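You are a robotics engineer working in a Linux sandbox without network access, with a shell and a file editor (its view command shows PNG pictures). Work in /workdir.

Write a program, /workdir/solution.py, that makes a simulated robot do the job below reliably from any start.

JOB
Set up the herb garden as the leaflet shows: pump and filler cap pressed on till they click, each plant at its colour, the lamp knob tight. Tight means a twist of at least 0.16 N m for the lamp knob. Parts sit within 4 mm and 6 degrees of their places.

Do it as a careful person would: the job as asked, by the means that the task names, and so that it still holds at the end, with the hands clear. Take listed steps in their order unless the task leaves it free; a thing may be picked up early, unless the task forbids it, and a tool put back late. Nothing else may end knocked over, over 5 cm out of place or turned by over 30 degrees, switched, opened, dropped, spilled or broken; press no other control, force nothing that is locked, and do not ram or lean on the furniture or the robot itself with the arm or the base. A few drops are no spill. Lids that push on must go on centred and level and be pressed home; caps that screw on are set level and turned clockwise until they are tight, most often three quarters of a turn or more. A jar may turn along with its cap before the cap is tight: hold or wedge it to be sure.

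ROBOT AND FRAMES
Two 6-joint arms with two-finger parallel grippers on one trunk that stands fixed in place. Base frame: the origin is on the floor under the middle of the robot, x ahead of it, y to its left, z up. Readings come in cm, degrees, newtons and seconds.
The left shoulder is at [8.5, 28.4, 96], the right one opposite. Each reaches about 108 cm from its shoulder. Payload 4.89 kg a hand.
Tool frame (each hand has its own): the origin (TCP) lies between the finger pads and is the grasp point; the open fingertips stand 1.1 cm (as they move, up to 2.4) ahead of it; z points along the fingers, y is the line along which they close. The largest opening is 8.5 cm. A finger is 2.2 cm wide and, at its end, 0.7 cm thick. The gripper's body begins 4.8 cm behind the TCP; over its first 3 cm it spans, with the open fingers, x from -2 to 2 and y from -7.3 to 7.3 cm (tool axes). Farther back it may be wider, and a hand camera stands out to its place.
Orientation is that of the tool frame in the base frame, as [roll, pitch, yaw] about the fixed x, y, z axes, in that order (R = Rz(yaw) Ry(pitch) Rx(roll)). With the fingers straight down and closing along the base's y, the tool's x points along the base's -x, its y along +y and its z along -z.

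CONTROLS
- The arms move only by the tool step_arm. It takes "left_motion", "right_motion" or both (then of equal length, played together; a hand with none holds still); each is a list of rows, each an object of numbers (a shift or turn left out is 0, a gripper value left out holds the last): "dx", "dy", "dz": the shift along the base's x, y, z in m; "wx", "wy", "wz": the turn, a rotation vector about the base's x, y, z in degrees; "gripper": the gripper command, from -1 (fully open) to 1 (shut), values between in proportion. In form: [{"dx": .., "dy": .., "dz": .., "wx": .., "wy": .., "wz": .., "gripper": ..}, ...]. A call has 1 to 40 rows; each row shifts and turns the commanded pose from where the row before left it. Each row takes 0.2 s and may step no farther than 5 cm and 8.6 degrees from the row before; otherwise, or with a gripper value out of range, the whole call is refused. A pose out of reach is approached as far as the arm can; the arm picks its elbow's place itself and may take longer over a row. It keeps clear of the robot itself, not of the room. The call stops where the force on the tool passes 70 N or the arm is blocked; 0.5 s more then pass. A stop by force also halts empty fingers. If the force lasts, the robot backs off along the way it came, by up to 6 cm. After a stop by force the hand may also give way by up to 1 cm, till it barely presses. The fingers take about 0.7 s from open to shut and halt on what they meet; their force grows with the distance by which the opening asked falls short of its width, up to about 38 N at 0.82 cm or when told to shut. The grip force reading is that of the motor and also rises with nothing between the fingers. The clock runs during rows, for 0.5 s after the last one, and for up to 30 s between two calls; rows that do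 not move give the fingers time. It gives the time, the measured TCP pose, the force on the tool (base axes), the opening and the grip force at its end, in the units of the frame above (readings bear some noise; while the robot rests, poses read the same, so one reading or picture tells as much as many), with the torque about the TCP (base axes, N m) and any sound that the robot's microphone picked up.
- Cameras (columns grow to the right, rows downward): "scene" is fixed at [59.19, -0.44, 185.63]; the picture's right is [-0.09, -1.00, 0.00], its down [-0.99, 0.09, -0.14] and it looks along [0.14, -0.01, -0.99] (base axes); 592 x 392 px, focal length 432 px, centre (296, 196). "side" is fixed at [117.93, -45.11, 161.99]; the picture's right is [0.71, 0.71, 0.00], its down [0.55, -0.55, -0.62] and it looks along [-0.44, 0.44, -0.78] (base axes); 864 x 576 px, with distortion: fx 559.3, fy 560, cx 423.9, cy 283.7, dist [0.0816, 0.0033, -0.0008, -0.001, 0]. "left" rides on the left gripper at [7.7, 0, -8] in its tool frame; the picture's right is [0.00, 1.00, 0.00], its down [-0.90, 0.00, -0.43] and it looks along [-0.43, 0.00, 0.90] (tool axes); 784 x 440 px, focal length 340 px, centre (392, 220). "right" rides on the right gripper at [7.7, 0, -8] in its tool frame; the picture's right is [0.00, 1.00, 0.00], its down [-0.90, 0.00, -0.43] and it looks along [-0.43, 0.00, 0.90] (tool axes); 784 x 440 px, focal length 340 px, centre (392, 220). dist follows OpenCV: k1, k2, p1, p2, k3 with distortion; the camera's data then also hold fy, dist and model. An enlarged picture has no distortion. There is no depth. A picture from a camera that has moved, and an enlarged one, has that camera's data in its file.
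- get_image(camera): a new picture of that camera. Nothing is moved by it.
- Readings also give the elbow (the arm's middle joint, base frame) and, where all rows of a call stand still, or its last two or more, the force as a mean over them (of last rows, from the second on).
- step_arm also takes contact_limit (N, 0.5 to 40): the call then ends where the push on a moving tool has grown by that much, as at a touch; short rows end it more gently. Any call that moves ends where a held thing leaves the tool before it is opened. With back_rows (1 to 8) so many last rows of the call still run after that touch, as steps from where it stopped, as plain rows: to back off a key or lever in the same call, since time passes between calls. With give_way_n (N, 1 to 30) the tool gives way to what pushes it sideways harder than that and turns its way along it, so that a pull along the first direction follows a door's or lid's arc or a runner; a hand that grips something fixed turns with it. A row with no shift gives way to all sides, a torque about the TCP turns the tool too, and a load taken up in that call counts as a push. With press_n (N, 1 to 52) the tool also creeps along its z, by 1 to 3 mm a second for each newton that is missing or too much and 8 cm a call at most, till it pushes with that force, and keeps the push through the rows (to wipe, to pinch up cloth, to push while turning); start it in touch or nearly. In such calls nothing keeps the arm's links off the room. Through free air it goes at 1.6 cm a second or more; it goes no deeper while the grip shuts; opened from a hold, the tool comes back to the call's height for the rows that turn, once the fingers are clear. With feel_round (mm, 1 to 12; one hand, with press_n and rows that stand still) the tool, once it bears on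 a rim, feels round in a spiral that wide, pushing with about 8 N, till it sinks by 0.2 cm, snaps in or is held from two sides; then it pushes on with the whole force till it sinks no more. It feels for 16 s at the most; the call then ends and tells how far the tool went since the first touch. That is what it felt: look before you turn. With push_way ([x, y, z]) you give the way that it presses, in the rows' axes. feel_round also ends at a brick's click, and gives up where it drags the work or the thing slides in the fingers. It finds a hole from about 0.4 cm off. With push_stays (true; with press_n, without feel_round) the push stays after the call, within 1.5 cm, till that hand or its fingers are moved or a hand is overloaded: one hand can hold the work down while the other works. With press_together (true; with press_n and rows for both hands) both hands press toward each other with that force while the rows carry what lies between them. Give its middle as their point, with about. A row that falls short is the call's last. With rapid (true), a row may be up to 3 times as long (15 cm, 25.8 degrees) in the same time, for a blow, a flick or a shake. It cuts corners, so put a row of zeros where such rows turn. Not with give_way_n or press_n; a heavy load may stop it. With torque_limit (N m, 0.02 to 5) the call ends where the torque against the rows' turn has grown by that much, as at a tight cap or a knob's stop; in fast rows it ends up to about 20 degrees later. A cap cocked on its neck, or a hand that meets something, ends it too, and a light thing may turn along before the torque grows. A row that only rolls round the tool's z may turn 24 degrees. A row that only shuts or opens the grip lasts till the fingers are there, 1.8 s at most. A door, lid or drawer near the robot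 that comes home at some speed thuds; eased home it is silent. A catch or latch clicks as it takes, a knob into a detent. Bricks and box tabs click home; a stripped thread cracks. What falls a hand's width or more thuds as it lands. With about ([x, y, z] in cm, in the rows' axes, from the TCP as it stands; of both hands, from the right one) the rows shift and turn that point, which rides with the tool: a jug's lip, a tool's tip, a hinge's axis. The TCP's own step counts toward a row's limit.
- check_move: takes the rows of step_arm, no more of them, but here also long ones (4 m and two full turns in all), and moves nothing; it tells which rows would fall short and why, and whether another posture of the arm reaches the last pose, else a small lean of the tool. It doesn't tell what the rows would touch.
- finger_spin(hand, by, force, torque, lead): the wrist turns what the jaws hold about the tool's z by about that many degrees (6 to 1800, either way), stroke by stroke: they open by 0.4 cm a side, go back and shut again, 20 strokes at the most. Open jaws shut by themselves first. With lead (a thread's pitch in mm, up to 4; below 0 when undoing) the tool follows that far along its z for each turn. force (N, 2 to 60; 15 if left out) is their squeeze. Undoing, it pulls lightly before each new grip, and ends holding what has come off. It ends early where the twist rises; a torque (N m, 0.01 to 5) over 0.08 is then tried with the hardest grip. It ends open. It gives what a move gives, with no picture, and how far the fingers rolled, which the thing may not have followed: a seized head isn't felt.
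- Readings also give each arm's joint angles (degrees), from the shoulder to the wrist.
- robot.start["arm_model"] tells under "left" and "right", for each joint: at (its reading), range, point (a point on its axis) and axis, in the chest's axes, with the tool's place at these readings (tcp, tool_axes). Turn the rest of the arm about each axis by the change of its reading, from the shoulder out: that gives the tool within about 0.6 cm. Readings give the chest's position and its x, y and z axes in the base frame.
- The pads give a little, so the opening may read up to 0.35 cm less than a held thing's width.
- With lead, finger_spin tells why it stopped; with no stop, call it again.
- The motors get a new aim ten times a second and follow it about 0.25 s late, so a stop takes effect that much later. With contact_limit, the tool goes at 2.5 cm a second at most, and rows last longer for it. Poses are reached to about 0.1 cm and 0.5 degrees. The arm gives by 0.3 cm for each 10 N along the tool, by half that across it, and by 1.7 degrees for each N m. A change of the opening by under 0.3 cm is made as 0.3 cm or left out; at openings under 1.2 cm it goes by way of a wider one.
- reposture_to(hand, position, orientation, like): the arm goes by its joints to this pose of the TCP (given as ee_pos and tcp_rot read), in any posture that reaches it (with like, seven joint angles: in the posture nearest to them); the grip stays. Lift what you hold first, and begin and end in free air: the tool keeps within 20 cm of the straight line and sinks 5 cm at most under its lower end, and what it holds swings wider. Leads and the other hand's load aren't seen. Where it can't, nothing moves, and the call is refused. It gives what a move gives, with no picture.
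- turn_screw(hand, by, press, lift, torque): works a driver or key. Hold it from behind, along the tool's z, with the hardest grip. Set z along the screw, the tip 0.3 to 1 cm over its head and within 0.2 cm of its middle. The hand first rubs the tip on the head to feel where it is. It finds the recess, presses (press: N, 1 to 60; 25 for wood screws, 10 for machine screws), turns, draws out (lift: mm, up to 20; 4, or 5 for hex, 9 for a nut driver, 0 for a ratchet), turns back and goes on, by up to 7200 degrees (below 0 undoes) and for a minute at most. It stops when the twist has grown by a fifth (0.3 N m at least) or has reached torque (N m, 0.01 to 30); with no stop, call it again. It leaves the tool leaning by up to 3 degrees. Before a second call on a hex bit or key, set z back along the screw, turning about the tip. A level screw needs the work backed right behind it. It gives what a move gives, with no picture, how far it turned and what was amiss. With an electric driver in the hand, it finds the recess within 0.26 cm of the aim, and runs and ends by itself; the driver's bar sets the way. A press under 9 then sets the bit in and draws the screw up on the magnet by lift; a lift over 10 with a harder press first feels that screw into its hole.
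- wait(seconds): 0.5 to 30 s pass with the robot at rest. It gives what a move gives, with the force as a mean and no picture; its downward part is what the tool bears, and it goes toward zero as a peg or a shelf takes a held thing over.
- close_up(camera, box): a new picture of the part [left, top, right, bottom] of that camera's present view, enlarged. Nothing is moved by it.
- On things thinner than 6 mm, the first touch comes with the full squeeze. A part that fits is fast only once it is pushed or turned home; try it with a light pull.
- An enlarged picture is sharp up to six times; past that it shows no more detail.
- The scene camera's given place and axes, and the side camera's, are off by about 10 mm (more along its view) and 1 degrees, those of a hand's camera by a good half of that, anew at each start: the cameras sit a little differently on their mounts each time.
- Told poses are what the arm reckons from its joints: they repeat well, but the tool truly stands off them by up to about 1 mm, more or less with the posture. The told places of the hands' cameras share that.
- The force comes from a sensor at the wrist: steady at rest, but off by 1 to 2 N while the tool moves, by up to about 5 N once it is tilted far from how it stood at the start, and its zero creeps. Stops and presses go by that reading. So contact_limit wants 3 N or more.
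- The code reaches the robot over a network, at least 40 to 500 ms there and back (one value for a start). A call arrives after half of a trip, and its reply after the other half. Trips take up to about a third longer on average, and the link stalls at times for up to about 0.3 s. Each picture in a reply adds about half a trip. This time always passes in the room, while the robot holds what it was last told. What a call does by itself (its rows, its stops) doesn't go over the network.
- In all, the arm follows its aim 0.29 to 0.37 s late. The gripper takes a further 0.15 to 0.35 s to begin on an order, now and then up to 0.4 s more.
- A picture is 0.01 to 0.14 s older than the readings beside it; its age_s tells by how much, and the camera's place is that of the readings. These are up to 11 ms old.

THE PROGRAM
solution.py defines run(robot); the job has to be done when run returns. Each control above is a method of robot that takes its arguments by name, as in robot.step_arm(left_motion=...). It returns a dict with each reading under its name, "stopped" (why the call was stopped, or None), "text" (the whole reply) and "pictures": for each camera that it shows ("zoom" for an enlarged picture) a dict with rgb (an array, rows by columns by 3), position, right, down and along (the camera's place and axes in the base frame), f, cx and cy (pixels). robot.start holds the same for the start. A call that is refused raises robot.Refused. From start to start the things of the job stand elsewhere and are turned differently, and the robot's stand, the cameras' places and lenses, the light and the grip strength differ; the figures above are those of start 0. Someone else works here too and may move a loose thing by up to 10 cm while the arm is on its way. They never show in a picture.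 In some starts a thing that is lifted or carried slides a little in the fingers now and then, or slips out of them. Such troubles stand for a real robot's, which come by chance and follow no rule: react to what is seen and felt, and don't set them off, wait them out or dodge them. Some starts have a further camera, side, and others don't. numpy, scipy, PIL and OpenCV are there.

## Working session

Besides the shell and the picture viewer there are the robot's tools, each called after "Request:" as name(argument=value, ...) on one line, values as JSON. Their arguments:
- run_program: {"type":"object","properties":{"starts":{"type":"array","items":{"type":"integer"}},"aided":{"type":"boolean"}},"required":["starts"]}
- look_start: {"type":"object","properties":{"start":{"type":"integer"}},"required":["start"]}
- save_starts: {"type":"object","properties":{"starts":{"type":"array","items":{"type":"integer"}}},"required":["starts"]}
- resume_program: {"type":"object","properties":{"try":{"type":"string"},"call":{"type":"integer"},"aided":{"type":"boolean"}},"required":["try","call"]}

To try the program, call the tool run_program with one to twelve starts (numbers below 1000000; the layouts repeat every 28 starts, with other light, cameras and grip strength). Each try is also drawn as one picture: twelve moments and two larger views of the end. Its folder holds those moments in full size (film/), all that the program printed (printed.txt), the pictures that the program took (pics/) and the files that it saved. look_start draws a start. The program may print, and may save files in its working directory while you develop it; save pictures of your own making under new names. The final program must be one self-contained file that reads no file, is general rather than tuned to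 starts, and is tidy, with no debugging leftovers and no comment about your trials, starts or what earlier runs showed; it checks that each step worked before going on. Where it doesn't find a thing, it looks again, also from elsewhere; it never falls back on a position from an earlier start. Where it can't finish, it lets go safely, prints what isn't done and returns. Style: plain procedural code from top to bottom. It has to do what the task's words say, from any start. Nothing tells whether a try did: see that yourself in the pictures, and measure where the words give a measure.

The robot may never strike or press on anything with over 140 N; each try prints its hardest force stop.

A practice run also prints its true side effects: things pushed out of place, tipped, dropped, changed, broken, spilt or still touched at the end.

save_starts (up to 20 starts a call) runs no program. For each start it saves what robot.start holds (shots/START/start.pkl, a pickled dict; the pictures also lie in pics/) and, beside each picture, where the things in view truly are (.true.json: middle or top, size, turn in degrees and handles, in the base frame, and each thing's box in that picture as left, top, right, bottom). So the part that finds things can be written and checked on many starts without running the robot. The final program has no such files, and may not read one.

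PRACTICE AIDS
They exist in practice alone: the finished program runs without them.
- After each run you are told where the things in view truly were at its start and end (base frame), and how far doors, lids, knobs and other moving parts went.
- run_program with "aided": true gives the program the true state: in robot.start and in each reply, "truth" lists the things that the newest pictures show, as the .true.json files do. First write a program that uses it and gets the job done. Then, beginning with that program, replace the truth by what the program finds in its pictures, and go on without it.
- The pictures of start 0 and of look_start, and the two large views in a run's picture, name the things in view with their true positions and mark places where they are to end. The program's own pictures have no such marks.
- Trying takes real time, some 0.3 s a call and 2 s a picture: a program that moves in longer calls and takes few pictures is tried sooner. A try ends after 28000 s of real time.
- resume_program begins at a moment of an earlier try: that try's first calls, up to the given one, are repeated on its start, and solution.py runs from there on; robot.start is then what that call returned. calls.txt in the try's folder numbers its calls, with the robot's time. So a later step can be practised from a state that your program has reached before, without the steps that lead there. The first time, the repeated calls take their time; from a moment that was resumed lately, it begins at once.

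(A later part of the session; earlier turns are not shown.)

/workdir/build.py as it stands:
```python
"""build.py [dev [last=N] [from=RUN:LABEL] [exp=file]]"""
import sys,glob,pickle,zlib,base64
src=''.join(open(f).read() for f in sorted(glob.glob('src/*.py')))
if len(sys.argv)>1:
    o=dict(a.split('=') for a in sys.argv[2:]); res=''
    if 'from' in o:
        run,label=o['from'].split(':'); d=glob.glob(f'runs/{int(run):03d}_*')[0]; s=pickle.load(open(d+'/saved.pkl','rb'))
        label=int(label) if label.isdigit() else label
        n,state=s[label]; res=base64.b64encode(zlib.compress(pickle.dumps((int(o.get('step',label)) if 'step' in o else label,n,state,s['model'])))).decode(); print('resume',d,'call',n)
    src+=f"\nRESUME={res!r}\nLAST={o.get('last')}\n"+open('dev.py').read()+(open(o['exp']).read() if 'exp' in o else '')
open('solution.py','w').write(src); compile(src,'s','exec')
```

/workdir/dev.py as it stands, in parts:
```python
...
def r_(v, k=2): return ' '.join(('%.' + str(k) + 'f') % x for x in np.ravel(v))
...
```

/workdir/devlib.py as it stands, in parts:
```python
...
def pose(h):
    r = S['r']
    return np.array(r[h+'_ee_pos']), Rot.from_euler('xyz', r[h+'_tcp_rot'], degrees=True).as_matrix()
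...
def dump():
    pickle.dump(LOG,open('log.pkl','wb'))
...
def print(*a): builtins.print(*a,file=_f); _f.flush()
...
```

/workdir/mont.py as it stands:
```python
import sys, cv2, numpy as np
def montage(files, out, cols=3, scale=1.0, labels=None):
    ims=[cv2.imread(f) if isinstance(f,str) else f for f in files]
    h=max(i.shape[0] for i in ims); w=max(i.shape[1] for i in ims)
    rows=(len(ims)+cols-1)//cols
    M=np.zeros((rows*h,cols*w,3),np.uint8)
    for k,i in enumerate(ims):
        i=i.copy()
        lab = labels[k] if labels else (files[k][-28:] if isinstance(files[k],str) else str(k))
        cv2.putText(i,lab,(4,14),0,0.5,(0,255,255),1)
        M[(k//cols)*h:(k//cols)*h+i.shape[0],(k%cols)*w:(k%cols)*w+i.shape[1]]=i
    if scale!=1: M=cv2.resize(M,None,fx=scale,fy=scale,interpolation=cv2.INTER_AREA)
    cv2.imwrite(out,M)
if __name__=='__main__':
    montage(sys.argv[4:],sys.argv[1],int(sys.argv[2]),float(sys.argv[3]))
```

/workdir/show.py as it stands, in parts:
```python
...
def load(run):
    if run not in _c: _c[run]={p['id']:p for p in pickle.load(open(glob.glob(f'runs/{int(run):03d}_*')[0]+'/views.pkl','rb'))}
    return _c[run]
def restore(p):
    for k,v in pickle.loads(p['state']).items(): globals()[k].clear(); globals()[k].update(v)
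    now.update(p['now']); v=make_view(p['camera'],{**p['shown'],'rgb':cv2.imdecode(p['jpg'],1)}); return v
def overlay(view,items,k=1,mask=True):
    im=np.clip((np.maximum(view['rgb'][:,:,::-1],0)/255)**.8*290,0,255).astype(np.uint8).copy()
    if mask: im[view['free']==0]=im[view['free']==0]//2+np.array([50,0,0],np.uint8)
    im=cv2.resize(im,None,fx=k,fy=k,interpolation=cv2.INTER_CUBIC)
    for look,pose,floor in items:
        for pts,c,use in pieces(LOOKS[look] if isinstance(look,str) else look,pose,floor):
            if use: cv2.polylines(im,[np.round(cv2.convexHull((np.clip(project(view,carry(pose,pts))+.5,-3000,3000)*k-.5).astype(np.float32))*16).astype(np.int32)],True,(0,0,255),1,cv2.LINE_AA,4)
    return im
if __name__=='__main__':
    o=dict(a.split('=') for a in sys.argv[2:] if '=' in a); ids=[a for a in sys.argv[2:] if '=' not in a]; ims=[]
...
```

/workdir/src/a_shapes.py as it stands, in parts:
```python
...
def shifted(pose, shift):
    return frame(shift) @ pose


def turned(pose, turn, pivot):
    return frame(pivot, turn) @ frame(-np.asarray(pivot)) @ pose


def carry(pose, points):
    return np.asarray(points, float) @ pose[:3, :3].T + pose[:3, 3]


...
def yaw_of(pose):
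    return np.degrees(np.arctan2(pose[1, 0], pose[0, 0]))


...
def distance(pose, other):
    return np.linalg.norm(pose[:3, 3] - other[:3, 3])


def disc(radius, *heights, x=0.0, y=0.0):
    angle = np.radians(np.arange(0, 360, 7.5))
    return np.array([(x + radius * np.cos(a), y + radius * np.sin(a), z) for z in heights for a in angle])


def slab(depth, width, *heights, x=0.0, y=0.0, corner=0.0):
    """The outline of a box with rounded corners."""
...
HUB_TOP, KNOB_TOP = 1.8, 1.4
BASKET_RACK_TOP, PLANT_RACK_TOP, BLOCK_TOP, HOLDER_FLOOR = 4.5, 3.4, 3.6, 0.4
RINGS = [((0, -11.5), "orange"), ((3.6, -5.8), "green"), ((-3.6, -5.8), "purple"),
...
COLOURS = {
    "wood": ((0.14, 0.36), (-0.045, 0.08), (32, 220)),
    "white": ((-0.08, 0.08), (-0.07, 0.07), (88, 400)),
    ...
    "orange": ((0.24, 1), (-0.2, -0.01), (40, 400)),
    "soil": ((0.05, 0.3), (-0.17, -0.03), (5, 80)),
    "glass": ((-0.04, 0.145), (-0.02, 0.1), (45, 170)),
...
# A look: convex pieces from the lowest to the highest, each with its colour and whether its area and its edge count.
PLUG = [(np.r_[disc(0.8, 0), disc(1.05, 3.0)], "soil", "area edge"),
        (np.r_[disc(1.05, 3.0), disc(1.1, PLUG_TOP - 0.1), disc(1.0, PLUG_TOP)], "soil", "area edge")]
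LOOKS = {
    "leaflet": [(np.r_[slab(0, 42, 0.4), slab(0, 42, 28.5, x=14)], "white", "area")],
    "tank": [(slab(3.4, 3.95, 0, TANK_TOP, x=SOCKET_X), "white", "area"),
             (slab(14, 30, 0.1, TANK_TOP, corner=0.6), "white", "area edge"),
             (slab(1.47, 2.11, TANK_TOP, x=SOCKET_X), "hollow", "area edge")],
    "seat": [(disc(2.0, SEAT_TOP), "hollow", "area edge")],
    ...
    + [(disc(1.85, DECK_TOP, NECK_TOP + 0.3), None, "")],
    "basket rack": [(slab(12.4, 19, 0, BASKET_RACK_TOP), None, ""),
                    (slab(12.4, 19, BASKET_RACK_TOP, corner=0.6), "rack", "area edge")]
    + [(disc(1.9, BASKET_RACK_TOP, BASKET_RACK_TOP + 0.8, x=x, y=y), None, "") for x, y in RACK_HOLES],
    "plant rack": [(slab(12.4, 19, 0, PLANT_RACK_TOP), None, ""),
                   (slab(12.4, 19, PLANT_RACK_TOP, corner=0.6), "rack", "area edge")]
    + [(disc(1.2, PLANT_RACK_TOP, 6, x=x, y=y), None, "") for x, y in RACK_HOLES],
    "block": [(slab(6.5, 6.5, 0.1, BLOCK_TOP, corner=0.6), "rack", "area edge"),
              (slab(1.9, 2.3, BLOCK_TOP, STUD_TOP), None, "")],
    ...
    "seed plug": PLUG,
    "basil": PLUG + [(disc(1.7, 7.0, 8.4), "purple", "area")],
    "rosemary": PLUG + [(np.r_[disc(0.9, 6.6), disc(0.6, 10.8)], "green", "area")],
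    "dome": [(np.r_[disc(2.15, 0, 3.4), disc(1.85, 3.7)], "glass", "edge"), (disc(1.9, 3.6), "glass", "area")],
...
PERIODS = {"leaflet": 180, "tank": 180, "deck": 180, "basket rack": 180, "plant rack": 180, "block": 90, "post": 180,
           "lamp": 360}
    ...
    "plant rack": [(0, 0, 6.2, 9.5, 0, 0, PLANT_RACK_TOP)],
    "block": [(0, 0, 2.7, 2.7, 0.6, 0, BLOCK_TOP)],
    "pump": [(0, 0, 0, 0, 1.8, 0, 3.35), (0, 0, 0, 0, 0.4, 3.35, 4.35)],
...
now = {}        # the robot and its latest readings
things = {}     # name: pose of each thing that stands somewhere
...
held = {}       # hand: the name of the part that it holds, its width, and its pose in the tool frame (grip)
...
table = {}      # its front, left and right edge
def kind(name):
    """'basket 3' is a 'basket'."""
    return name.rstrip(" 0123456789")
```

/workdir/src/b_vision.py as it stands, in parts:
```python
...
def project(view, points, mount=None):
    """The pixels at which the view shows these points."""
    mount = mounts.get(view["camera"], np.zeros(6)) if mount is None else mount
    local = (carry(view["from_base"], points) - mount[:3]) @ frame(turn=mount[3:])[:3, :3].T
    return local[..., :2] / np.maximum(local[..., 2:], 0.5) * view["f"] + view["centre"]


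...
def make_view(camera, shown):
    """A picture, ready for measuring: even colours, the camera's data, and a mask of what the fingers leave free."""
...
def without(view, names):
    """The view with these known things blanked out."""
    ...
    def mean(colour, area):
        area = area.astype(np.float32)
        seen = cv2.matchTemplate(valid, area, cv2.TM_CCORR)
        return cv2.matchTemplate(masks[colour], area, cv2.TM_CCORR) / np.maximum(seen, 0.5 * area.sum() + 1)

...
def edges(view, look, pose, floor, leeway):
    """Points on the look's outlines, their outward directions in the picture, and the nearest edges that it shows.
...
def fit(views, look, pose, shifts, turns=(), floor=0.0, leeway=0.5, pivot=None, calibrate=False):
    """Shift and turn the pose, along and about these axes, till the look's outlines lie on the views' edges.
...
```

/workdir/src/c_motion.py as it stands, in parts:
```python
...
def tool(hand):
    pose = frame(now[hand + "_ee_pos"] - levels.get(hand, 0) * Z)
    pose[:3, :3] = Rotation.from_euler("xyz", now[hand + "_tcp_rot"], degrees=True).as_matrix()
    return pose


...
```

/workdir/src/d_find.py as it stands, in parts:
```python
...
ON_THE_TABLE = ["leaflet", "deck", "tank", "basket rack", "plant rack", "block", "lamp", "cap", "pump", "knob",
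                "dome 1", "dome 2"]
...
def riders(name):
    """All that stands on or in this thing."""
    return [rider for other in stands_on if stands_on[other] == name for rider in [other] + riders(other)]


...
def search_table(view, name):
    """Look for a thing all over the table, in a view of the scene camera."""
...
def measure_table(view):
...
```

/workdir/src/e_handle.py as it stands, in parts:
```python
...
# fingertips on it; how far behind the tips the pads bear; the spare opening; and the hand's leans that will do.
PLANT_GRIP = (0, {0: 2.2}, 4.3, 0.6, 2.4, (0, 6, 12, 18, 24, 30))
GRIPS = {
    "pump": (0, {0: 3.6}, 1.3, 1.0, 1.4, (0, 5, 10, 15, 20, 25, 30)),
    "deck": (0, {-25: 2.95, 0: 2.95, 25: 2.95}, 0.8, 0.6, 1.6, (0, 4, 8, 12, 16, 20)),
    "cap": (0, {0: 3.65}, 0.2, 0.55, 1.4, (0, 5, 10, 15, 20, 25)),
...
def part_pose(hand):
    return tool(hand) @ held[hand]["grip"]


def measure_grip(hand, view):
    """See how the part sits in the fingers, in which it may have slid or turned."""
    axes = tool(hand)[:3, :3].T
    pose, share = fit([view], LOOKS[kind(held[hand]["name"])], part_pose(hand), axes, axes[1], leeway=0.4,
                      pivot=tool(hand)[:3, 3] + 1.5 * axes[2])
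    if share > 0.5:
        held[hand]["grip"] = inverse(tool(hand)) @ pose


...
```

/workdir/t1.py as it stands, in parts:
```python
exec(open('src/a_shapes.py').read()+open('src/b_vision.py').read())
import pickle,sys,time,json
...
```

View /workdir/start0/pics/000_side.png

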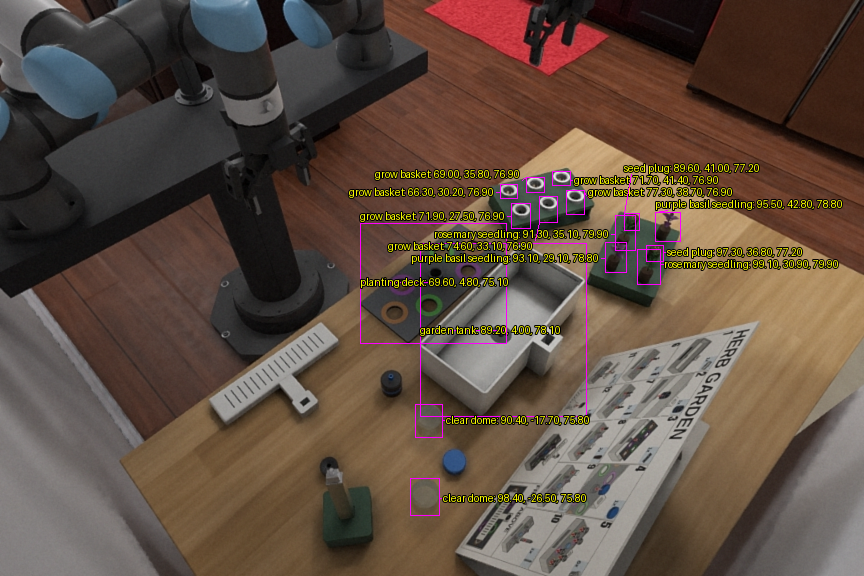

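```bash
cd /workdir && ls runs runs/011_start0 && tail -n 60 runs/011_start0/log.txt | cut -c1-170
```

```text
runs:
002_start0
003_start0
004_start0
005_start0
006_start0
007_start0
008_start0
009_start0
010_start0
011_start0

runs/011_start0:
calls.txt
film
film.png
log.txt
pics
printed.txt
saved.pkl
solution.py
views.pkl
[207 241]     SEARCH basil reach 3.5 s0.33 (68.34 -4.97 78.20 y-14.5 t0.0)
[207 241] INSTALLED basil 1 0.00 0.00 0.00
[207 241] ===== basil 1 call 207 t 469.6
[207 242]   choose basil 2 94.96 42.99 81.33 y-28 l18 slack 5.5
[208 244]   . 17 l 92.70 44.12 89.08 y-28.2 l17.9 F -0.5 -1.2 -1.3 M 0.13 -0.15 0.05 w 4.6  
[209 244]     fit plant rack s0.94 (94.31 35.91 74.00 y16.9 t0.0) q0.97 d 0.04 -0.28 0.00
[209 244]     fit plant rack s0.94 (94.31 35.91 74.00 y16.9 t0.0) q0.97 d 0.00 -0.29 0.00
[209 244]     SEARCH basil reach 3.5 s0.27 (96.23 42.49 74.40 y16.9 t0.0)
[210 246]   . 10 l 92.02 42.74 96.54 y-0.1 l0.3 F 0.1 -0.5 -1.6 M 0.07 -0.02 0.02 w 4.55  
[211 246]     fit basil s0.38 (96.36 43.08 74.40 y16.9 t0.0) q0.28 d -0.12 0.22 0.00
[211 247]   choose basil 2 95.80 43.07 81.33 y2 l18 slack 8.6
[212 248]   . 7 l 93.29 42.98 89.11 y1.9 l18.2 F -0.2 -0.5 -1.3 M 0.08 -0.10 0.03 w 4.55  
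[213 248]     fit plant rack s0.92 (94.07 35.79 74.00 y16.8 t0.0) q0.68 d -0.24 -0.12 0.00
[213 248]     fit plant rack s0.91 (94.07 35.79 74.00 y16.8 t0.0) q0.68 d -0.29 0.00 0.00
[213 248]     SEARCH basil reach 3.5 s0.24 (96.88 42.84 74.40 y16.8 t0.0)
[214 249]   . 7 l 92.65 42.97 96.58 y-0.0 l0.1 F 1.1 0.1 -1.3 M -0.02 0.15 0.01 w 4.55  
[215 250]     fit basil s0.40 (96.26 43.01 74.40 y16.8 t0.0) q0.32 d -0.24 0.17 0.00
[215 250]   choose basil 2 95.70 42.99 81.33 y2 l18 slack 8.7
[216 251]   . 7 l 93.26 42.90 89.09 y1.9 l17.9 F -0.8 -1.4 -1.6 M 0.20 -0.20 0.07 w 4.55  
[217 252]     fit plant rack s0.92 (94.06 35.81 74.00 y16.8 t0.0) q0.68 d -0.30 0.02 0.00
[217 252]     fit plant rack s0.92 (94.06 35.81 74.00 y16.8 t0.0) q0.68 d -0.29 0.00 0.00
[217 252]     SEARCH basil reach 3.5 s0.24 (96.62 42.78 74.40 y16.8 t0.0)
[218 253]   . 7 l 92.70 43.05 96.59 y-0.3 l0.1 F 0.7 -0.2 -1.2 M 0.02 0.08 0.01 w 4.55  
[219 253]     fit basil s0.38 (95.71 42.81 74.40 y16.8 t0.0) q0.44 d -0.91 -0.10 0.00
[219 254]   choose basil 2 95.15 42.79 81.33 y2 l18 slack 8.9
[220 255]   . 7 l 92.72 42.68 89.07 y1.7 l18.0 F -0.2 -0.6 -1.3 M 0.10 -0.10 0.03 w 4.55  
[221 256]     fit plant rack s0.93 (93.96 35.78 74.00 y16.8 t0.0) q0.70 d -0.39 -0.03 0.00
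[221 257]     fit plant rack s0.93 (93.96 35.78 74.00 y16.8 t0.0) q0.70 d -0.29 -0.00 0.00
[221 257]     SEARCH basil reach 3.5 s0.25 (96.49 42.77 74.40 y16.8 t0.0)
[222 257]   . 7 l 92.10 42.78 96.59 y0.1 l0.2 F 0.9 0.5 -0.9 M -0.08 0.11 0.01 w 4.55  
[223 258]     fit basil s0.36 (96.42 43.04 74.40 y16.8 t0.0) q0.32 d -0.07 0.26 0.00
[223 258]   choose basil 2 95.86 43.02 81.33 y2 l18 slack 8.6
[224 259]   . 5 l 94.32 42.99 86.23 y1.8 l18.2 F 0.0 -0.6 -1.1 M 0.12 -0.07 0.04 w 4.55  
[225 261]   . 19 l 95.82 42.93 81.48 y1.8 l18.2 F -0.2 -0.8 -1.4 M 0.10 -0.11 0.04 w 4.55 {'contact_limit': 7} 
[226 262]   . 1 l 95.82 42.93 81.48 y1.8 l18.2 F 0.0 -0.7 -1.3 M 0.08 -0.08 0.03 w 2.81  
[226 262] Traceback (most recent call last):
  File "solution.py", line 1145, in run
    _run(Counted(robot))
    ~~~~^^^^^^^^^^^^^^^^
  File "solution.py", line 1069, in run
    step()
    ~~~~^^
  File "solution.py", line 1130, in g
    checkpoint(index); step()
                       ~~~~^^
  File "solution.py", line 1053, in fit_plants
    install("left", f"{plant} {number}", basket, frame(PLUG_FOOT * Z), depth, depth + 1.5, set_in)
    ~~~~~~~^^^^^^^^^^^^^^^^^^^^^^^^^^^^^^^^^^^^^^^^^^^^^^^^^^^^^^^^^^^^^^^^^^^^^^^^^^^^^^^^^^^^^^^
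  File "solution.py", line 1102, in g
    r = f(*a, **k); after(r, *a, **k); return r
  File "solution.py", line 959, in install
    pick_up(hand, name, things[carrier] @ place, depth)
    ~~~~~~~^^^^^^^^^^^^^^^^^^^^^^^^^^^^^^^^^^^^^^^^^^^^
  File "solution.py", line 889, in pick_up
    grip = take_hold(hand, name, goal, depth)
  File "solution.py", line 884, in take_hold
    raise Trouble(f"the fingers did not close on the {name}")
<run_path>.Trouble: the fingers did not close on the basil 2

[226 262] ===== end call 226 t 501.5
```

```bash
cd /workdir && cat > m6.py <<'EOF'
exec(open('show.py').read().split("if __name__")[0])
def shapefit(views, make, p0, pose, turns=(Z,), floor=0, free=(X,Y), widths=(0.5,0.3,0.15,0.1,0.08)):
    p=np.array(p0,float); n=len(free); v=np.zeros(n+len(turns))
    def posed(v): return shifted(turned(pose, v[n:]@np.reshape(turns,(-1,3)), pose[:3,3]), v[:n]@np.array(free))
    for w in widths:
        look=make(p); allp=np.concatenate([l[0] for l in look])
        found=[edges(vw,look,posed(v),floor,w) for vw in views]
        # derivative of model points wrt params: nearest segment interpolation through nearest two vertices
        J=[]
        for k in range(len(p)):
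            q=p.copy(); q[k]+=0.01; J.append((np.concatenate([l[0] for l in make(q)])-allp)/0.01)
        J=np.array(J); D=[]
        for m,_,_,_,_ in found:
            d=[]
            for pt in m:
                a=allp-pt; la=np.linalg.norm(a,axis=1)+1e-9; c=(a/la[:,None])@(a/la[:,None]).T+1e-4*(la[:,None]+la[None]); i,j=np.unravel_index(np.argmin(c),c.shape)
                d.append((J[:,i]*la[j]+J[:,j]*la[i])/(la[i]+la[j]))
            D.append(np.array(d).reshape(-1,len(p),3))
        def res(x):
            return np.concatenate([np.sum((project(vw,carry(posed(x[:len(v)]),m+np.einsum('k,nkj->nj',x[len(v):],d)))-px)*nr,1)[s] for vw,(m,nr,px,s,_),d in zip(views,found,D) if len(m)]+[x[len(v):]*0.3])
        r=least_squares(res,np.r_[v,np.zeros(len(p))],loss='cauchy',f_scale=0.7 if w<0.2 else 2); v=r.x[:len(v)]; p=p+r.x[len(v):]
    print('params',p.round(3),'pose',posed(v)[:3,3].round(2),round(yaw_of(posed(v)),2),'median',np.median(abs(r.fun)).round(2),'within .8',np.mean(abs(r.fun)<.8).round(2),len(r.fun))
    return p,posed(v)
if __name__=='__main__':
    for name,top in (('plant rack',3.4),('basket rack',4.5),('block',3.6)):
        views=[]
        for run in (8,11):
            for i,p in load(run).items():
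                if any(d[0]==name for d in p['drawn']) and p['camera']!='scene':
                    v=restore(p); views.append((without(v,riders(name)),[d for d in p['drawn'] if d[0]==name][0][1],i))
        print(name,[v[2] for v in views]); views=views[:3]+views[3::3]
        if not views: continue
        d,w=(6.5,6.5) if name=='block' else (12.4,19)
        shapefit([v[0] for v in views],lambda p:[(slab(p[0],p[1],p[2],corner=p[3]),'rack','area edge')],(d,w,top,.6),views[0][1])
        shapefit([v[0] for v in views],lambda p:[(slab(p[0],p[1],p[4],p[2],corner=p[3]),'rack','area edge')],(d,w,top,.6,.1),views[0][1])
EOF
python3 m6.py; python3 show.py 11 209 213 211 k=2 cols=2 scale=.45
```

```text
plant rack [19, 21, 23, 42, 181, 185, 189, 193, 209, 213, 217, 221]
params [12.425 18.965  3.421  0.698] pose [94.25 35.9  74.  ] 16.8 median 0.33 within .8 0.9 708
params [ 1.2329e+01  1.8930e+01  3.4450e+00  5.7300e-01 -1.8000e-02] pose [94.27 35.92 74.  ] 16.84 median 0.28 within .8 0.93 737
basket rack [19, 103, 116, 129, 142, 155, 168]
params [12.393 18.968  4.398  0.632] pose [71.73 34.43 74.  ] -25.57 median 0.18 within .8 0.95 615
params [1.2352e+01 1.8928e+01 4.4370e+00 6.0400e-01 6.0000e-03] pose [71.73 34.42 74.  ] -25.56 median 0.14 within .8 0.96 626
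block [38, 40, 45, 87]
params [6.654 6.738 3.537 0.435] pose [ 92.61 -36.55  74.  ] -37.88 median 0.2 within .8 0.95 167
params [6.77  6.754 3.524 0.581 0.023] pose [ 92.58 -36.52  74.  ] -37.85 median 0.19 within .8 1.0 308
```

View /workdir/v/a.png

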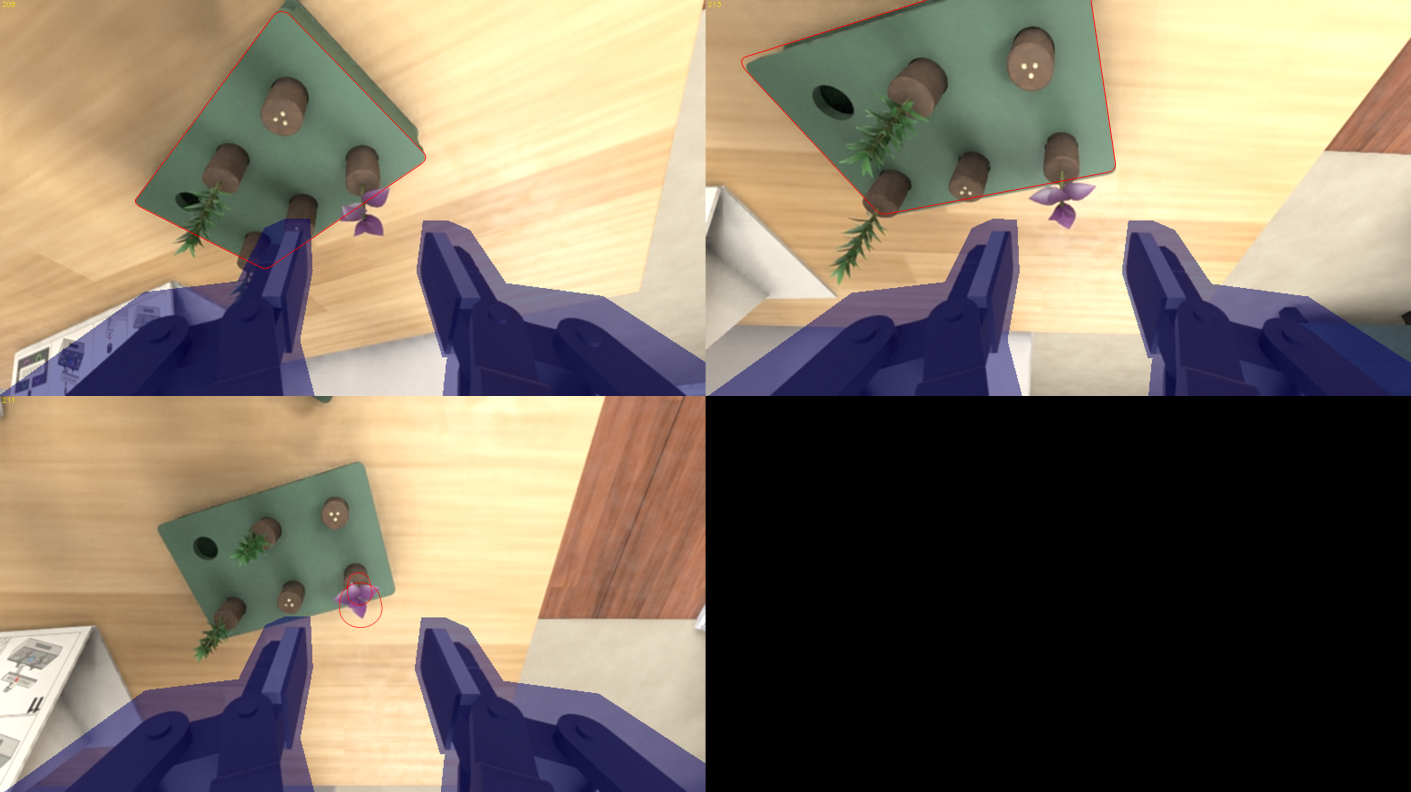

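```bash
cd /workdir && awk '/===== 3 /,/===== 4 /' runs/011_start0/log.txt | cut -c1-170; cat t2.py; cat devlib.py | head -30
```

```text
[75 35] ===== 3 call 75 t 148.8
[75 36]   choose deck 87.46 3.73 84.57 y5 l0 slack 1.6
[76 37]   . 6 l 87.42 3.79 92.73 y4.7 l0.1 F -0.1 0.6 -0.8 M -0.09 -0.02 0.00 w 4.63  
[77 38]     fit cap s0.83 (97.78 -19.32 74.00 y0.0 t0.0) q1.00 d -0.02 0.07 0.00
[77 38]     fit dome s0.99 (90.41 -17.61 74.00 y0.0 t0.0) q0.66 d -0.05 -0.03 0.00
[77 38]     fit deck s0.76 (87.44 3.75 81.40 y4.8 t0.0) q1.00 d -0.01 0.02 0.00
[77 38]     fit deck s0.76 (87.44 3.75 81.40 y4.8 t0.0) q1.00 d -0.00 -0.00 0.00
[77 38]   choose deck 87.44 3.75 84.57 y5 l0 slack 1.6
[78 39]   . 4 l 87.53 3.69 89.60 y4.7 l0.1 F 0.6 -0.3 -0.4 M 0.04 0.07 0.02 w 4.63  
[79 41]   . 19 l 87.45 3.70 84.71 y5.2 l0.0 F 0.8 0.1 -0.9 M -0.02 0.12 0.03 w 4.63 {'contact_limit': 7} 
[80 42]   . 1 l 87.42 3.73 84.78 y5.2 l0.0 F 0.3 1.1 -0.8 M -0.15 0.05 -0.08 w 2.99  
[81 50]   . 34 l 71.91 -0.17 84.80 y0.2 l0.4 F 7.7 0.6 -1.1 M 0.08 0.00 0.00 w 2.89 {'contact_limit': 15} 
[82 51]   . 1 l 71.87 -0.18 84.84 y0.2 l0.3 F 1.5 -0.4 -1.0 M 0.06 0.21 0.00 w 4.45  
[83 52]   . 9 l 71.53 -0.34 92.74 y0.2 l0.3 F 0.7 -0.2 -1.0 M 0.02 0.09 0.01 w 4.45  
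[84 53]     fit knob s0.87 (84.79 -34.03 74.00 y0.0 t0.0) q0.98 d 0.15 -0.08 0.00
[84 53]     fit deck s0.41 (72.40 -0.20 81.40 y-14.5 t0.0) q1.00 d -0.22 -0.05 0.00
[84 53]     fit deck s0.74 (72.40 -0.20 81.40 y-14.5 t0.0) q1.00 d 0.00 0.00 0.00
[85 54]   . 12 l 42.95 31.48 104.14 y-0.3 l0.3 F 0.6 -0.7 -1.4 M 0.08 0.08 0.01 w 4.45  
[85 54] ===== 4 call 85 t 175.6
exec(open('t1.py').read().split("if __name__")[0])
def survey(view):
    things.clear(); out=[]
    for name,yaws,ground in [("leaflet",range(-12,13,4),None),("deck",range(-40,41,4),None),("tank",range(-40,41,4),None),("lamp",range(-180,180,6),"wood"),
                      ("basket rack",range(-90,90,6),"wood"),("plant rack",range(-90,90,6),"wood"),("block",range(0,90,10),"wood"),("cap",[0],"wood"),("pump",[0],"wood"),("knob",[0],"wood"),("dome 1",[0],"wood"),("dome 2",[0],"wood")]:
        t=time.time()
        r=search(without(view,things),LOOKS[kind(name)],[upright([90,0,74],a) for a in yaws],(32,56),ground=ground,count=3)
        s,p=r[0]; things[name]=p
        out.append('%s %.2f/%.2f (%.0f,%.0f,%.0f)'%(name,s,r[1][0],p[0,3],p[1,3],yaw_of(p)))
    return out
ims=[]
for n in range(14):
    st=pickle.load(open(f'shots/{n}/start.pkl','rb')); gains.clear()
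    v=make_view('scene',st['pictures']['scene']); t=time.time()
    print(n,' | '.join(survey(v)),round(time.time()-t,1))
    ims.append(overlay(v,[(LOOKS[kind(k)],p) for k,p in things.items()]))
montage(ims[:6],'v/a.png',3,1); montage(ims[6:],'v/b.png',3,1)
import pickle, time
import numpy as np
from scipy.spatial.transform import Rotation as Rot
DOWN = np.diag([-1.0, 1.0, -1.0])
S = {}
LOG = []
def rv(v): return Rot.from_rotvec(np.radians(v)).as_matrix()
def pose(h):
    r = S['r']
    return np.array(r[h+'_ee_pos']), Rot.from_euler('xyz', r[h+'_tcp_rot'], degrees=True).as_matrix()
def ori(yaw=0, lean=0, side=0):
    return rv([0,0,yaw]) @ rv([0,-lean,0]) @ rv([side,0,0]) @ DOWN
def note(r):
    S['r'] = {**S.get('r',{}), **r}
    return r
def rows_to(h, p, R, step=4.0, grip=None):
    p0,R0 = pose(h)
    d = np.array(p,float)-p0
    w = np.degrees(Rot.from_matrix(R@R0.T).as_rotvec())
    n = int(max(1, np.ceil(np.linalg.norm(d)/step), np.ceil(np.linalg.norm(w)/8)))
    row = dict(dx=d[0]/n/100, dy=d[1]/n/100, dz=d[2]/n/100, wx=w[0]/n, wy=w[1]/n, wz=w[2]/n)
    if grip is not None: row['gripper']=grip
    return [dict(row) for _ in range(n)]
def go(h, p, R=None, step=4.0, grip=None, still=0, **kw):
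    if R is None: R = pose(h)[1]
    rows = rows_to(h,p,R,step,grip)+[{}]*still
    t=time.time()
    r = note(S['robot'].step_arm(**{h+'_motion':rows}, **kw))
    p1,R1=pose(h)
    print('go',h,np.round(p,2),'err',np.round(p1-p,2),np.round(np.degrees(Rot.from_matrix(R1@R.T).as_rotvec()),2),'F',r[h+'_wrist_force'],'stop',r['stopped'],'pics',list(r.get('pictures',{})),'t',r['t'],'real %.1f'%(time.time()-t))
```

```bash
cd /workdir && python3 - <<'EOF'
import re
def sub(f,a,b):
    s=open(f).read(); assert a in s,(f,a); open(f,'w').write(s.replace(a,b))
A,D,E,F='src/a_shapes.py','src/d_find.py','src/e_handle.py','src/f_steps.py'
sub(A,'"wood": ((0.14, 0.36), (-0.045, 0.08), (32, 220))','"wood": ((0.13, 0.36), (-0.045, 0.08), (32, 260))')
sub(A,'"soil": ((0.05, 0.3), (-0.17, -0.03), (5, 80))','"soil": ((0.07, 0.24), (-0.09, 0.03), (5, 115))')
sub(A,'HOLDER_FLOOR = 4.5, 3.4, 3.6, 0.4','HOLDER_FLOOR = 4.44, 3.44, 3.52, 0.4')
sub(A,'''    "basket rack": [(slab(12.4, 19, 0, BASKET_RACK_TOP), None, ""),
                    (slab(12.4, 19, BASKET_RACK_TOP, corner=0.6), "rack", "area edge")]''','''    "basket rack": [(slab(12.35, 18.93, 0, BASKET_RACK_TOP, corner=0.6), "rack", "edge"),
                    (slab(12.35, 18.93, BASKET_RACK_TOP, corner=0.6), "rack", "area")]''')
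sub(A,'''    "plant rack": [(slab(12.4, 19, 0, PLANT_RACK_TOP), None, ""),
                   (slab(12.4, 19, PLANT_RACK_TOP, corner=0.6), "rack", "area edge")]''','''    "plant rack": [(slab(12.35, 18.93, 0, PLANT_RACK_TOP, corner=0.6), "rack", "edge"),
                   (slab(12.35, 18.93, PLANT_RACK_TOP, corner=0.6), "rack", "area")]''')
sub(A,'slab(6.5, 6.5, 0.1, BLOCK_TOP, corner=0.6)','slab(6.76, 6.76, 0, BLOCK_TOP, corner=0.6)')
sub(A,'(0, 0, 2.7, 2.7, 0.6, 0, BLOCK_TOP)','(0, 0, 2.8, 2.8, 0.6, 0, BLOCK_TOP)')
sub(A,'PLUG + [(disc(1.7, 7.0, 8.4), "purple", "area")]','PLUG + [(disc(1.1, 7.2, 8.4), None, "")]')
sub(A,'PLUG + [(np.r_[disc(0.9, 6.6), disc(0.6, 10.8)], "green", "area")]','PLUG + [(np.r_[disc(0.8, 6.8), disc(0.6, 10.8)], None, "")]')
sub(E,'PLANT_GRIP = (0, {0: 2.2}, 4.3,','PLANT_GRIP = (0, {0: 2.2}, 4.55,')
sub(E,'{-25: 2.95, 0: 2.95, 25: 2.95}','{-45: 2.9, -15: 2.9, 15: 2.9, 45: 2.9}')
sub(E,'''    axes = tool(hand)[:3, :3].T
    pose, share = fit([view], LOOKS[kind(held[hand]["name"])], part_pose(hand), axes, axes[1], leeway=0.4,
                      pivot=tool(hand)[:3, 3] + 1.5 * axes[2])
    if share > 0.5:''','''    look, axes = LOOKS[kind(held[hand]["name"])], tool(hand)[:3, :3].T
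    pose, share = fit([view], look, part_pose(hand), [X, Y], [Z] * (kind(held[hand]["name"]) in PERIODS), leeway=0.4)
    if share < 0.75 or distance(pose, part_pose(hand)) > 0.2:
        slid, more = fit([view], look, pose, axes, [axes[1], Z], leeway=0.4, pivot=carry(tool(hand), 1.5 * Z))
        if more > share + 0.1:
            pose, share = slid, more
    if share > 0.5:''')
EOF
python3 build.py dev from=11:6
```

```text
resume runs/011_start0 call 179
```

Request:
resume_program(try="011_start0", call=179, aided=true)

```text
start 0: the program ran to its end; ended at 416 s after 5 calls; force stops 0; side effects: herb basil1 is still touched; picture: runs/012_start0/film.png
truly, at the start (base frame, cm): garden tank middle [89.2, 4.0, 78.1], turned -85.0 degrees; planting deck middle [69.6, 4.8, 75.1], turned -88.0 degrees; grow basket middle [71.7, 41.4, 76.9], turned -116.0 degrees; purple basil seedling middle [95.5, 42.8, 78.8], turned -73.0 degrees; grow basket middle [69.0, 35.8, 76.9], turned -116.0 degrees; purple basil seedling middle [93.1, 29.1, 78.8], turned -23.0 degrees; grow basket middle [66.3, 30.2, 76.9], turned -116.0 degrees; rosemary seedling middle [99.1, 30.9, 79.9], turned 27.0 degrees; grow basket middle [77.3, 38.7, 76.9], turned -116.0 degrees; rosemary seedling middle [91.3, 35.1, 79.9], turned 77.0 degrees; grow basket middle [74.6, 33.1, 76.9], turned -116.0 degrees; seed plug middle [89.6, 41.0, 77.2], turned 127.0 degrees; grow basket middle [71.9, 27.5, 76.9], turned -116.0 degrees; seed plug middle [97.3, 36.8, 77.2], turned 177.0 degrees; clear dome middle [90.4, -17.7, 75.8], turned -64.0 degrees; clear dome middle [98.4, -26.5, 75.8], turned -104.0 degrees
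truly, at the end (base frame, cm): garden tank middle [88.2, 5.3, 78.1], turned -90.0 degrees; planting deck middle [69.5, 4.8, 75.1], turned -88.0 degrees; grow basket middle [71.7, 41.4, 76.9], turned -116.0 degrees; purple basil seedling middle [95.5, 42.8, 78.8], turned -73.0 degrees; grow basket middle [69.0, 35.8, 76.9], turned -116.0 degrees; purple basil seedling middle [93.1, 29.2, 78.9], turned -23.0 degrees; grow basket middle [66.3, 30.2, 76.9], turned -116.0 degrees; rosemary seedling middle [99.1, 30.9, 79.9], turned 27.0 degrees; grow basket middle [77.3, 38.7, 76.9], turned -116.0 degrees; rosemary seedling middle [91.3, 35.1, 79.9], turned 77.0 degrees; grow basket middle [74.6, 33.1, 76.9], turned -116.0 degrees; seed plug middle [89.6, 41.0, 77.2], turned 127.0 degrees; grow basket middle [71.9, 27.5, 76.9], turned -116.0 degrees; seed plug middle [97.3, 36.8, 77.2], turned 177.0 degrees; clear dome middle [90.4, -17.7, 75.8], turned -64.0 degrees; clear dome middle [98.4, -26.5, 75.8], turned -104.0 degrees
^^^^^^^^^^^^^^^^^^^^^^^^^^^^^^^^^^^^^^^^^^
  File "solution.py", line 899, in pick_up
    grip = take_hold(hand, name, goal, depth)
  File "solution.py", line 894, in take_hold
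    raise Trouble(f"the fingers did not close on the {name}")
<run_path>.Trouble: the fingers did not close on the basil 1
```

View /workdir/runs/012_start0/film.png

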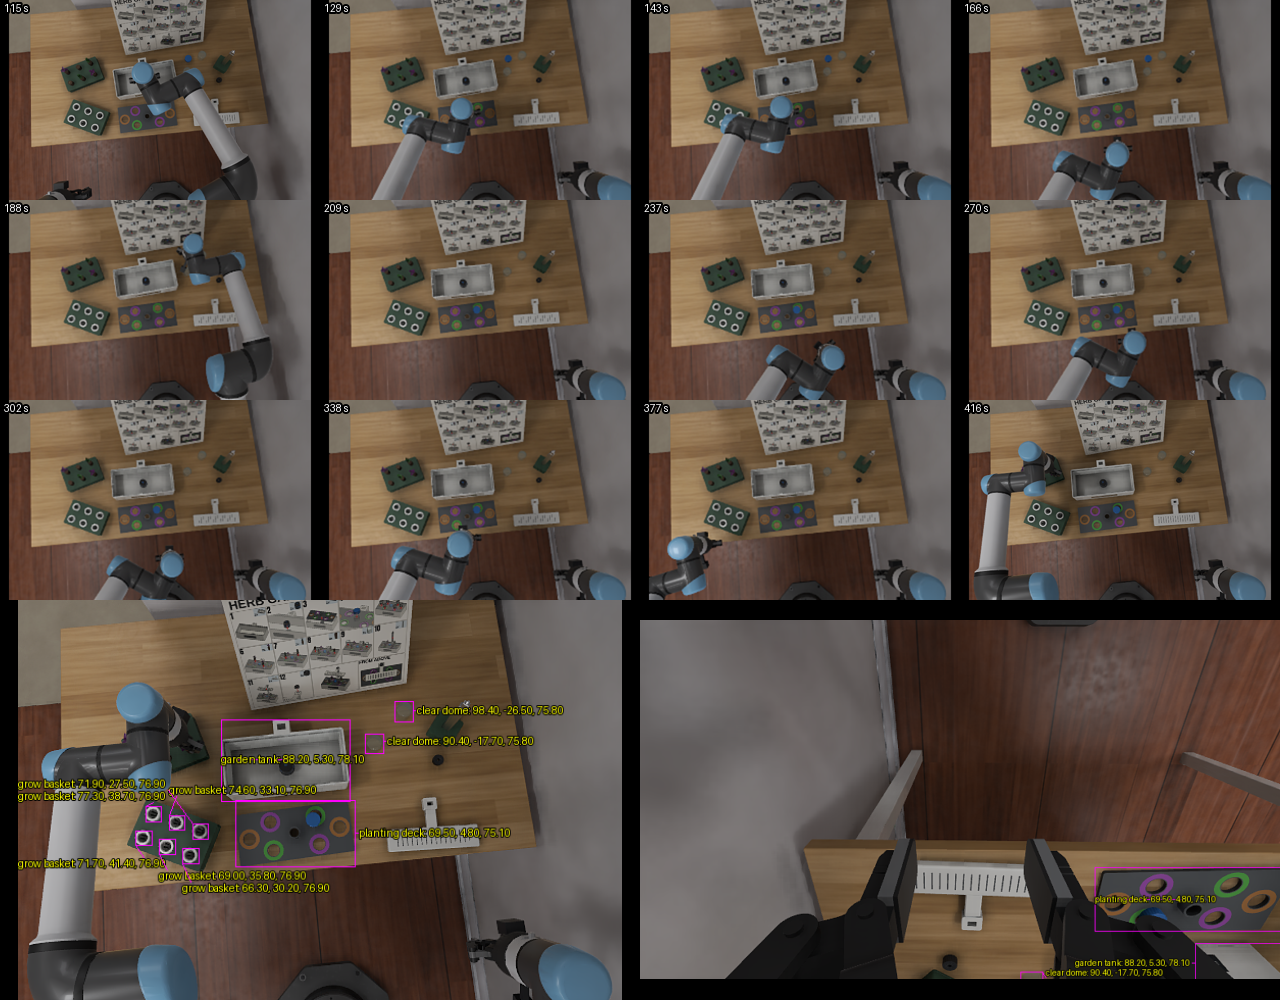

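```bash
cd /workdir && sed -n '55,78p' runs/012_start0/calls.txt | cut -c1-200; echo; sed -n '58,76p' runs/011_start0/calls.txt | cut -c1-200; awk '/===== 2 /,/===== 3 /' runs/011_start0/log.txt | cut -c1-170
```

```text
55 110.4 s step_arm
56 112.2 s step_arm
57 114.5 s step_arm
58 114.5 s get_image
59 118.5 s step_arm
60 122.2 s step_arm
61 122.3 s get_image
62 124.3 s step_arm
63 126.8 s step_arm
64 126.9 s get_image
65 128.8 s step_arm
66 133.3 s step_arm
67 134.7 s step_arm
68 135.8 s step_arm
69 137.2 s step_arm
70 137.3 s get_image
71 138.8 s step_arm
72 142.9 s step_arm
73 144.6 s step_arm
74 146.9 s step_arm
75 146.9 s get_image
76 150.1 s step_arm
77 150.1 s get_image
78 152.2 s step_arm

58 114.5 s get_image
59 118.5 s step_arm
60 122.2 s step_arm
61 122.3 s get_image
62 124.3 s step_arm
63 126.8 s step_arm
64 126.9 s get_image
65 128.8 s step_arm
66 133.3 s step_arm
67 134.7 s step_arm
68 135.8 s step_arm
69 139.4 s step_arm
70 139.4 s get_image
71 141.0 s step_arm
72 144.9 s step_arm
73 146.4 s step_arm
74 148.8 s step_arm
75 148.9 s get_image
76 152.2 s step_arm
[59 17] ===== 2 call 59 t 118.5
[60 18]   . 15 l 83.82 3.68 100.44 y0.1 l4.8 F 0.5 0.8 -0.6 M -0.11 0.05 0.00 w 8.53  
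[61 19]     fit tank s0.78 (87.46 3.80 74.00 y4.7 t0.0) q0.97 d -0.06 -0.02 0.00
[61 19]   choose deck 69.58 4.68 77.17 y3 l0 slack 18.9
[62 20]   . 1 l 83.82 3.69 100.46 y0.1 l4.9 F 0.5 0.7 -0.9 M -0.09 0.06 0.00 w 4.52  
[63 21]   . 9 l 69.55 4.69 85.31 y2.3 l0.3 F 0.1 0.5 -1.3 M -0.08 0.01 -0.01 w 4.52  
[64 22]     fit deck s0.67 (69.55 4.79 74.00 y2.5 t0.0) q1.00 d -0.03 0.11 0.00
[64 22]     fit deck s0.67 (69.55 4.79 74.00 y2.5 t0.0) q1.00 d -0.00 -0.00 0.00
[64 22]   choose deck 69.55 4.79 77.17 y2 l0 slack 19.0
[65 23]   . 3 l 69.60 4.81 82.33 y2.3 l0.3 F 0.5 0.2 -0.7 M -0.05 0.05 -0.01 w 4.52  
[66 24]   . 19 l 69.60 4.79 77.24 y2.8 l0.3 F 0.1 0.7 -0.4 M -0.12 -0.01 0.00 w 4.52 {'contact_limit': 7} 
[67 25]   . 1 l 69.59 4.79 77.25 y2.8 l0.2 F 0.2 -0.1 -1.4 M -0.26 -0.02 -0.04 w 2.99  
[68 26]   . 2 l 69.60 4.80 78.45 y2.8 l0.2 F 0.2 -0.3 -2.5 M 0.04 0.01 0.00 w 2.99  
[69 28]   . 13 l 87.44 3.80 87.37 y4.8 l0.4 F -0.6 0.4 -2.7 M -0.07 -0.10 0.01 w 2.99  
[70 29]     fit deck  (87.41 3.78 84.16 y4.5 t0.6) q1.00 d 0.02 0.00 0.04
[70 29]   grip 0.01 -0.01 3.08 part (87.41 3.78 84.16 y4.5 t0.6)
[71 30]   . 3 l 87.45 3.79 86.28 y5.2 l0.7 F 0.6 -0.5 -2.4 M 0.07 0.08 0.01 w 2.99  
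[72 33]   . 17 l 87.47 3.75 84.64 y5.2 l0.3 F 0.8 -0.5 -1.3 M -0.02 0.09 -0.02 w 2.99 {'contact_limit': 4} stopped in row 17 (left hand): the force on the tool changed by
[72 33]   lower: high by 0.03
[73 34]   . 1 l 87.47 3.75 84.64 y5.2 l0.4 F 0.7 -0.2 -0.7 M 0.01 0.10 0.00 w 4.63  
[74 34]   . 8 l 87.46 3.79 92.61 y5.2 l0.1 F 1.1 0.1 -1.7 M -0.02 0.13 0.01 w 4.63  
[75 35]     fit deck  (87.46 3.73 81.41 y4.8 t0.1) q1.00 d 0.02 -0.01 -0.02
[75 35] ===== 3 call 75 t 148.8
```

```bash
cd /workdir
cat > plan0.py <<'EOF'
exec(open('show.py').read().split("if __name__")[0])
out={}
for n in range(14):
    st=pickle.load(open(f'shots/{n}/start.pkl','rb'))
    for d in (things,stands_on,sunk,gains,table): d.clear()
    now.update(st)
    v=make_view('scene',st['pictures']['scene']); measure_table(v)
    ok=[search_table(v,name) for name in ON_THE_TABLE]
    out[n]=(dict(things),dict(table)); print(n,all(ok),{k:round(x) for k,x in table.items()},' '.join('%s(%.0f,%.0f,%.0f)'%(k[:5],*things[k][:2,3],yaw_of(things[k])) for k in ('tank','block','knob','lamp','leaflet')))
pickle.dump(out,open('layouts.pkl','wb'))
EOF
python3 plan0.py; ls shots/0 shots/0/pics; python3 -c "
import json;d=json.load(open('shots/0/pics/000_scene.true.json'));print(str(d)[:500])"
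```

```text
0 True {'front': 58, 'right': -55, 'left': 64} tank(85,4,5) block(90,-36,-40) knob(83,-33,0) lamp(72,-30,0) leafl(101,-7,5)
1 True {'front': 60, 'right': -54, 'left': 66} tank(90,5,10) block(105,-26,25) knob(87,-35,0) lamp(77,-29,10) leafl(125,-27,-20)
shots/0:
pics
start.pkl

shots/0/pics:
000_left.json
000_left.png
000_left.true.json
000_right.json
000_right.png
000_right.true.json
000_scene.json
000_scene.png
000_scene.true.json
000_side.json
000_side.png
000_side.true.json
{'time_s': 0.0, 'things': [{'name': 'garden tank', 'centre': [89.2, 4.0, 78.1], 'size': [30.0, 17.4, 8.3], 'yaw': -85.0, 'tilt': 0, 'foot_top_z': [74.0, 82.3], 'box': [203, 112, 331, 196]}, {'name': 'planting deck', 'centre': [69.6, 4.8, 75.1], 'size': [29.0, 13.0, 2.2], 'yaw': -88.0, 'tilt': 0, 'foot_top_z': [74.0, 76.2], 'box': [213, 196, 330, 261]}, {'name': 'grow basket', 'centre': [71.7, 41.4, 76.9], 'size': [3.6, 3.4, 4.8], 'yaw': -116.0, 'tilt': 0, 'foot_top_z': [74.5, 79.3], 'box': [115,Traceback (most recent call last):
  File "/workdir/plan0.py", line 9, in <module>
    out[n]=(dict(things),dict(table)); print(n,all(ok),{k:round(x) for k,x in table.items()},' '.join('%s(%.0f,%.0f,%.0f)'%(k[:5],*things[k][:2,3],yaw_of(things[k])) for k in ('tank','block','knob','lamp','leaflet')))
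                                                                                             ~~~~~~~~^^^^^^^^^^^^^^^^^^^^^^^^^^^^^^^^^^^^^^^^^^^^^^^^^^^^^^^^^^^^^^^^^^^^^^^^^^^^^^^^^^^^^^^^^^^^^^^^^^^^^^^^^^^^^^^^^^^
  File "/workdir/plan0.py", line 9, in <genexpr>
    out[n]=(dict(things),dict(table)); print(n,all(ok),{k:round(x) for k,x in table.items()},' '.join('%s(%.0f,%.0f,%.0f)'%(k[:5],*things[k][:2,3],yaw_of(things[k])) for k in ('tank','block','knob','lamp','leaflet')))
                                                                                                                                   ~~~~~~^^^
KeyError: 'lamp'
```

```bash
cd /workdir && cat > plan0.py <<'EOF'
exec(open('show.py').read().split("if __name__")[0])
out={}; ims=[]
for n in range(14):
    st=pickle.load(open(f'shots/{n}/start.pkl','rb'))
    for d in (things,stands_on,sunk,gains,table): d.clear()
    now.update(st)
    v=make_view('scene',st['pictures']['scene']); measure_table(v)
    ok=[name for name in ON_THE_TABLE if not search_table(v,name)]
    out[n]=(dict(things),dict(table)); print(n,ok,[round(x) for k,x in table.items()],' '.join('%s(%.0f,%.0f,%.0f)'%(k[:5],*things[k][:2,3],yaw_of(things[k])) for k in ('tank','block','knob','lamp','leaflet') if k in things))
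    ims.append(overlay(v,[(kind(k),p,0) for k,p in things.items()])[:300,50:550])
montage(ims,'v/a.png',4,.75)
pickle.dump(out,open('layouts.pkl','wb'))
EOF
python3 plan0.py
```

```text
0 [] [58, -55, 64] tank(85,4,5) block(90,-36,-40) knob(83,-33,0) lamp(72,-30,0) leafl(101,-7,5)
1 [] [60, -54, 66] tank(90,5,10) block(105,-26,25) knob(87,-35,0) lamp(77,-29,10) leafl(125,-27,-20)
2 ['lamp'] [68, -52, 66] tank(91,8,0) block(106,-22,0) knob(92,-34,0) leafl(68,-57,-75)
3 [] [62, -56, 66] tank(91,6,0) block(109,-22,-20) knob(90,-30,0) lamp(81,-34,-5) leafl(108,-49,-85)
4 ['lamp', 'knob'] [60, -54, 62] tank(91,4,5) block(105,-34,-15) leafl(83,-58,-75)
5 ['lamp'] [60, -57, 63] tank(90,3,0) block(101,-37,-15) knob(89,-36,0) leafl(106,-60,-60)
6 [] [62, -58, 62] tank(90,0,0) block(104,-32,25) knob(87,-40,0) lamp(76,-34,0) leafl(110,-58,-85)
7 [] [59, -57, 64] tank(88,2,10) block(104,-30,-20) knob(84,-33,0) lamp(75,-31,-5) leafl(83,-58,-90)
8 ['lamp'] [62, -58, 60] tank(89,3,5) block(100,-38,10) knob(86,-33,0) leafl(97,-47,-90)
9 [] [60, -56, 64] tank(89,4,0) block(107,-27,-35) knob(97,-38,0) lamp(76,-20,0) leafl(96,-45,-85)
10 [] [58, -57, 63] tank(86,1,0) block(91,-39,-15) knob(84,-36,0) lamp(77,-32,-5) leafl(103,11,0)
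11 [] [58, -54, 64] tank(84,2,5) block(97,-34,-15) knob(84,-30,0) lamp(77,-26,5) leafl(102,-3,-10)
12 ['lamp'] [58, -58, 62] tank(88,2,-5) block(90,-36,25) knob(83,-35,0) leafl(102,0,10)
13 ['lamp', 'cap'] [62, -57, 63] tank(91,3,0) block(103,-39,-25) knob(91,-40,0) leafl(89,-58,-85)
```

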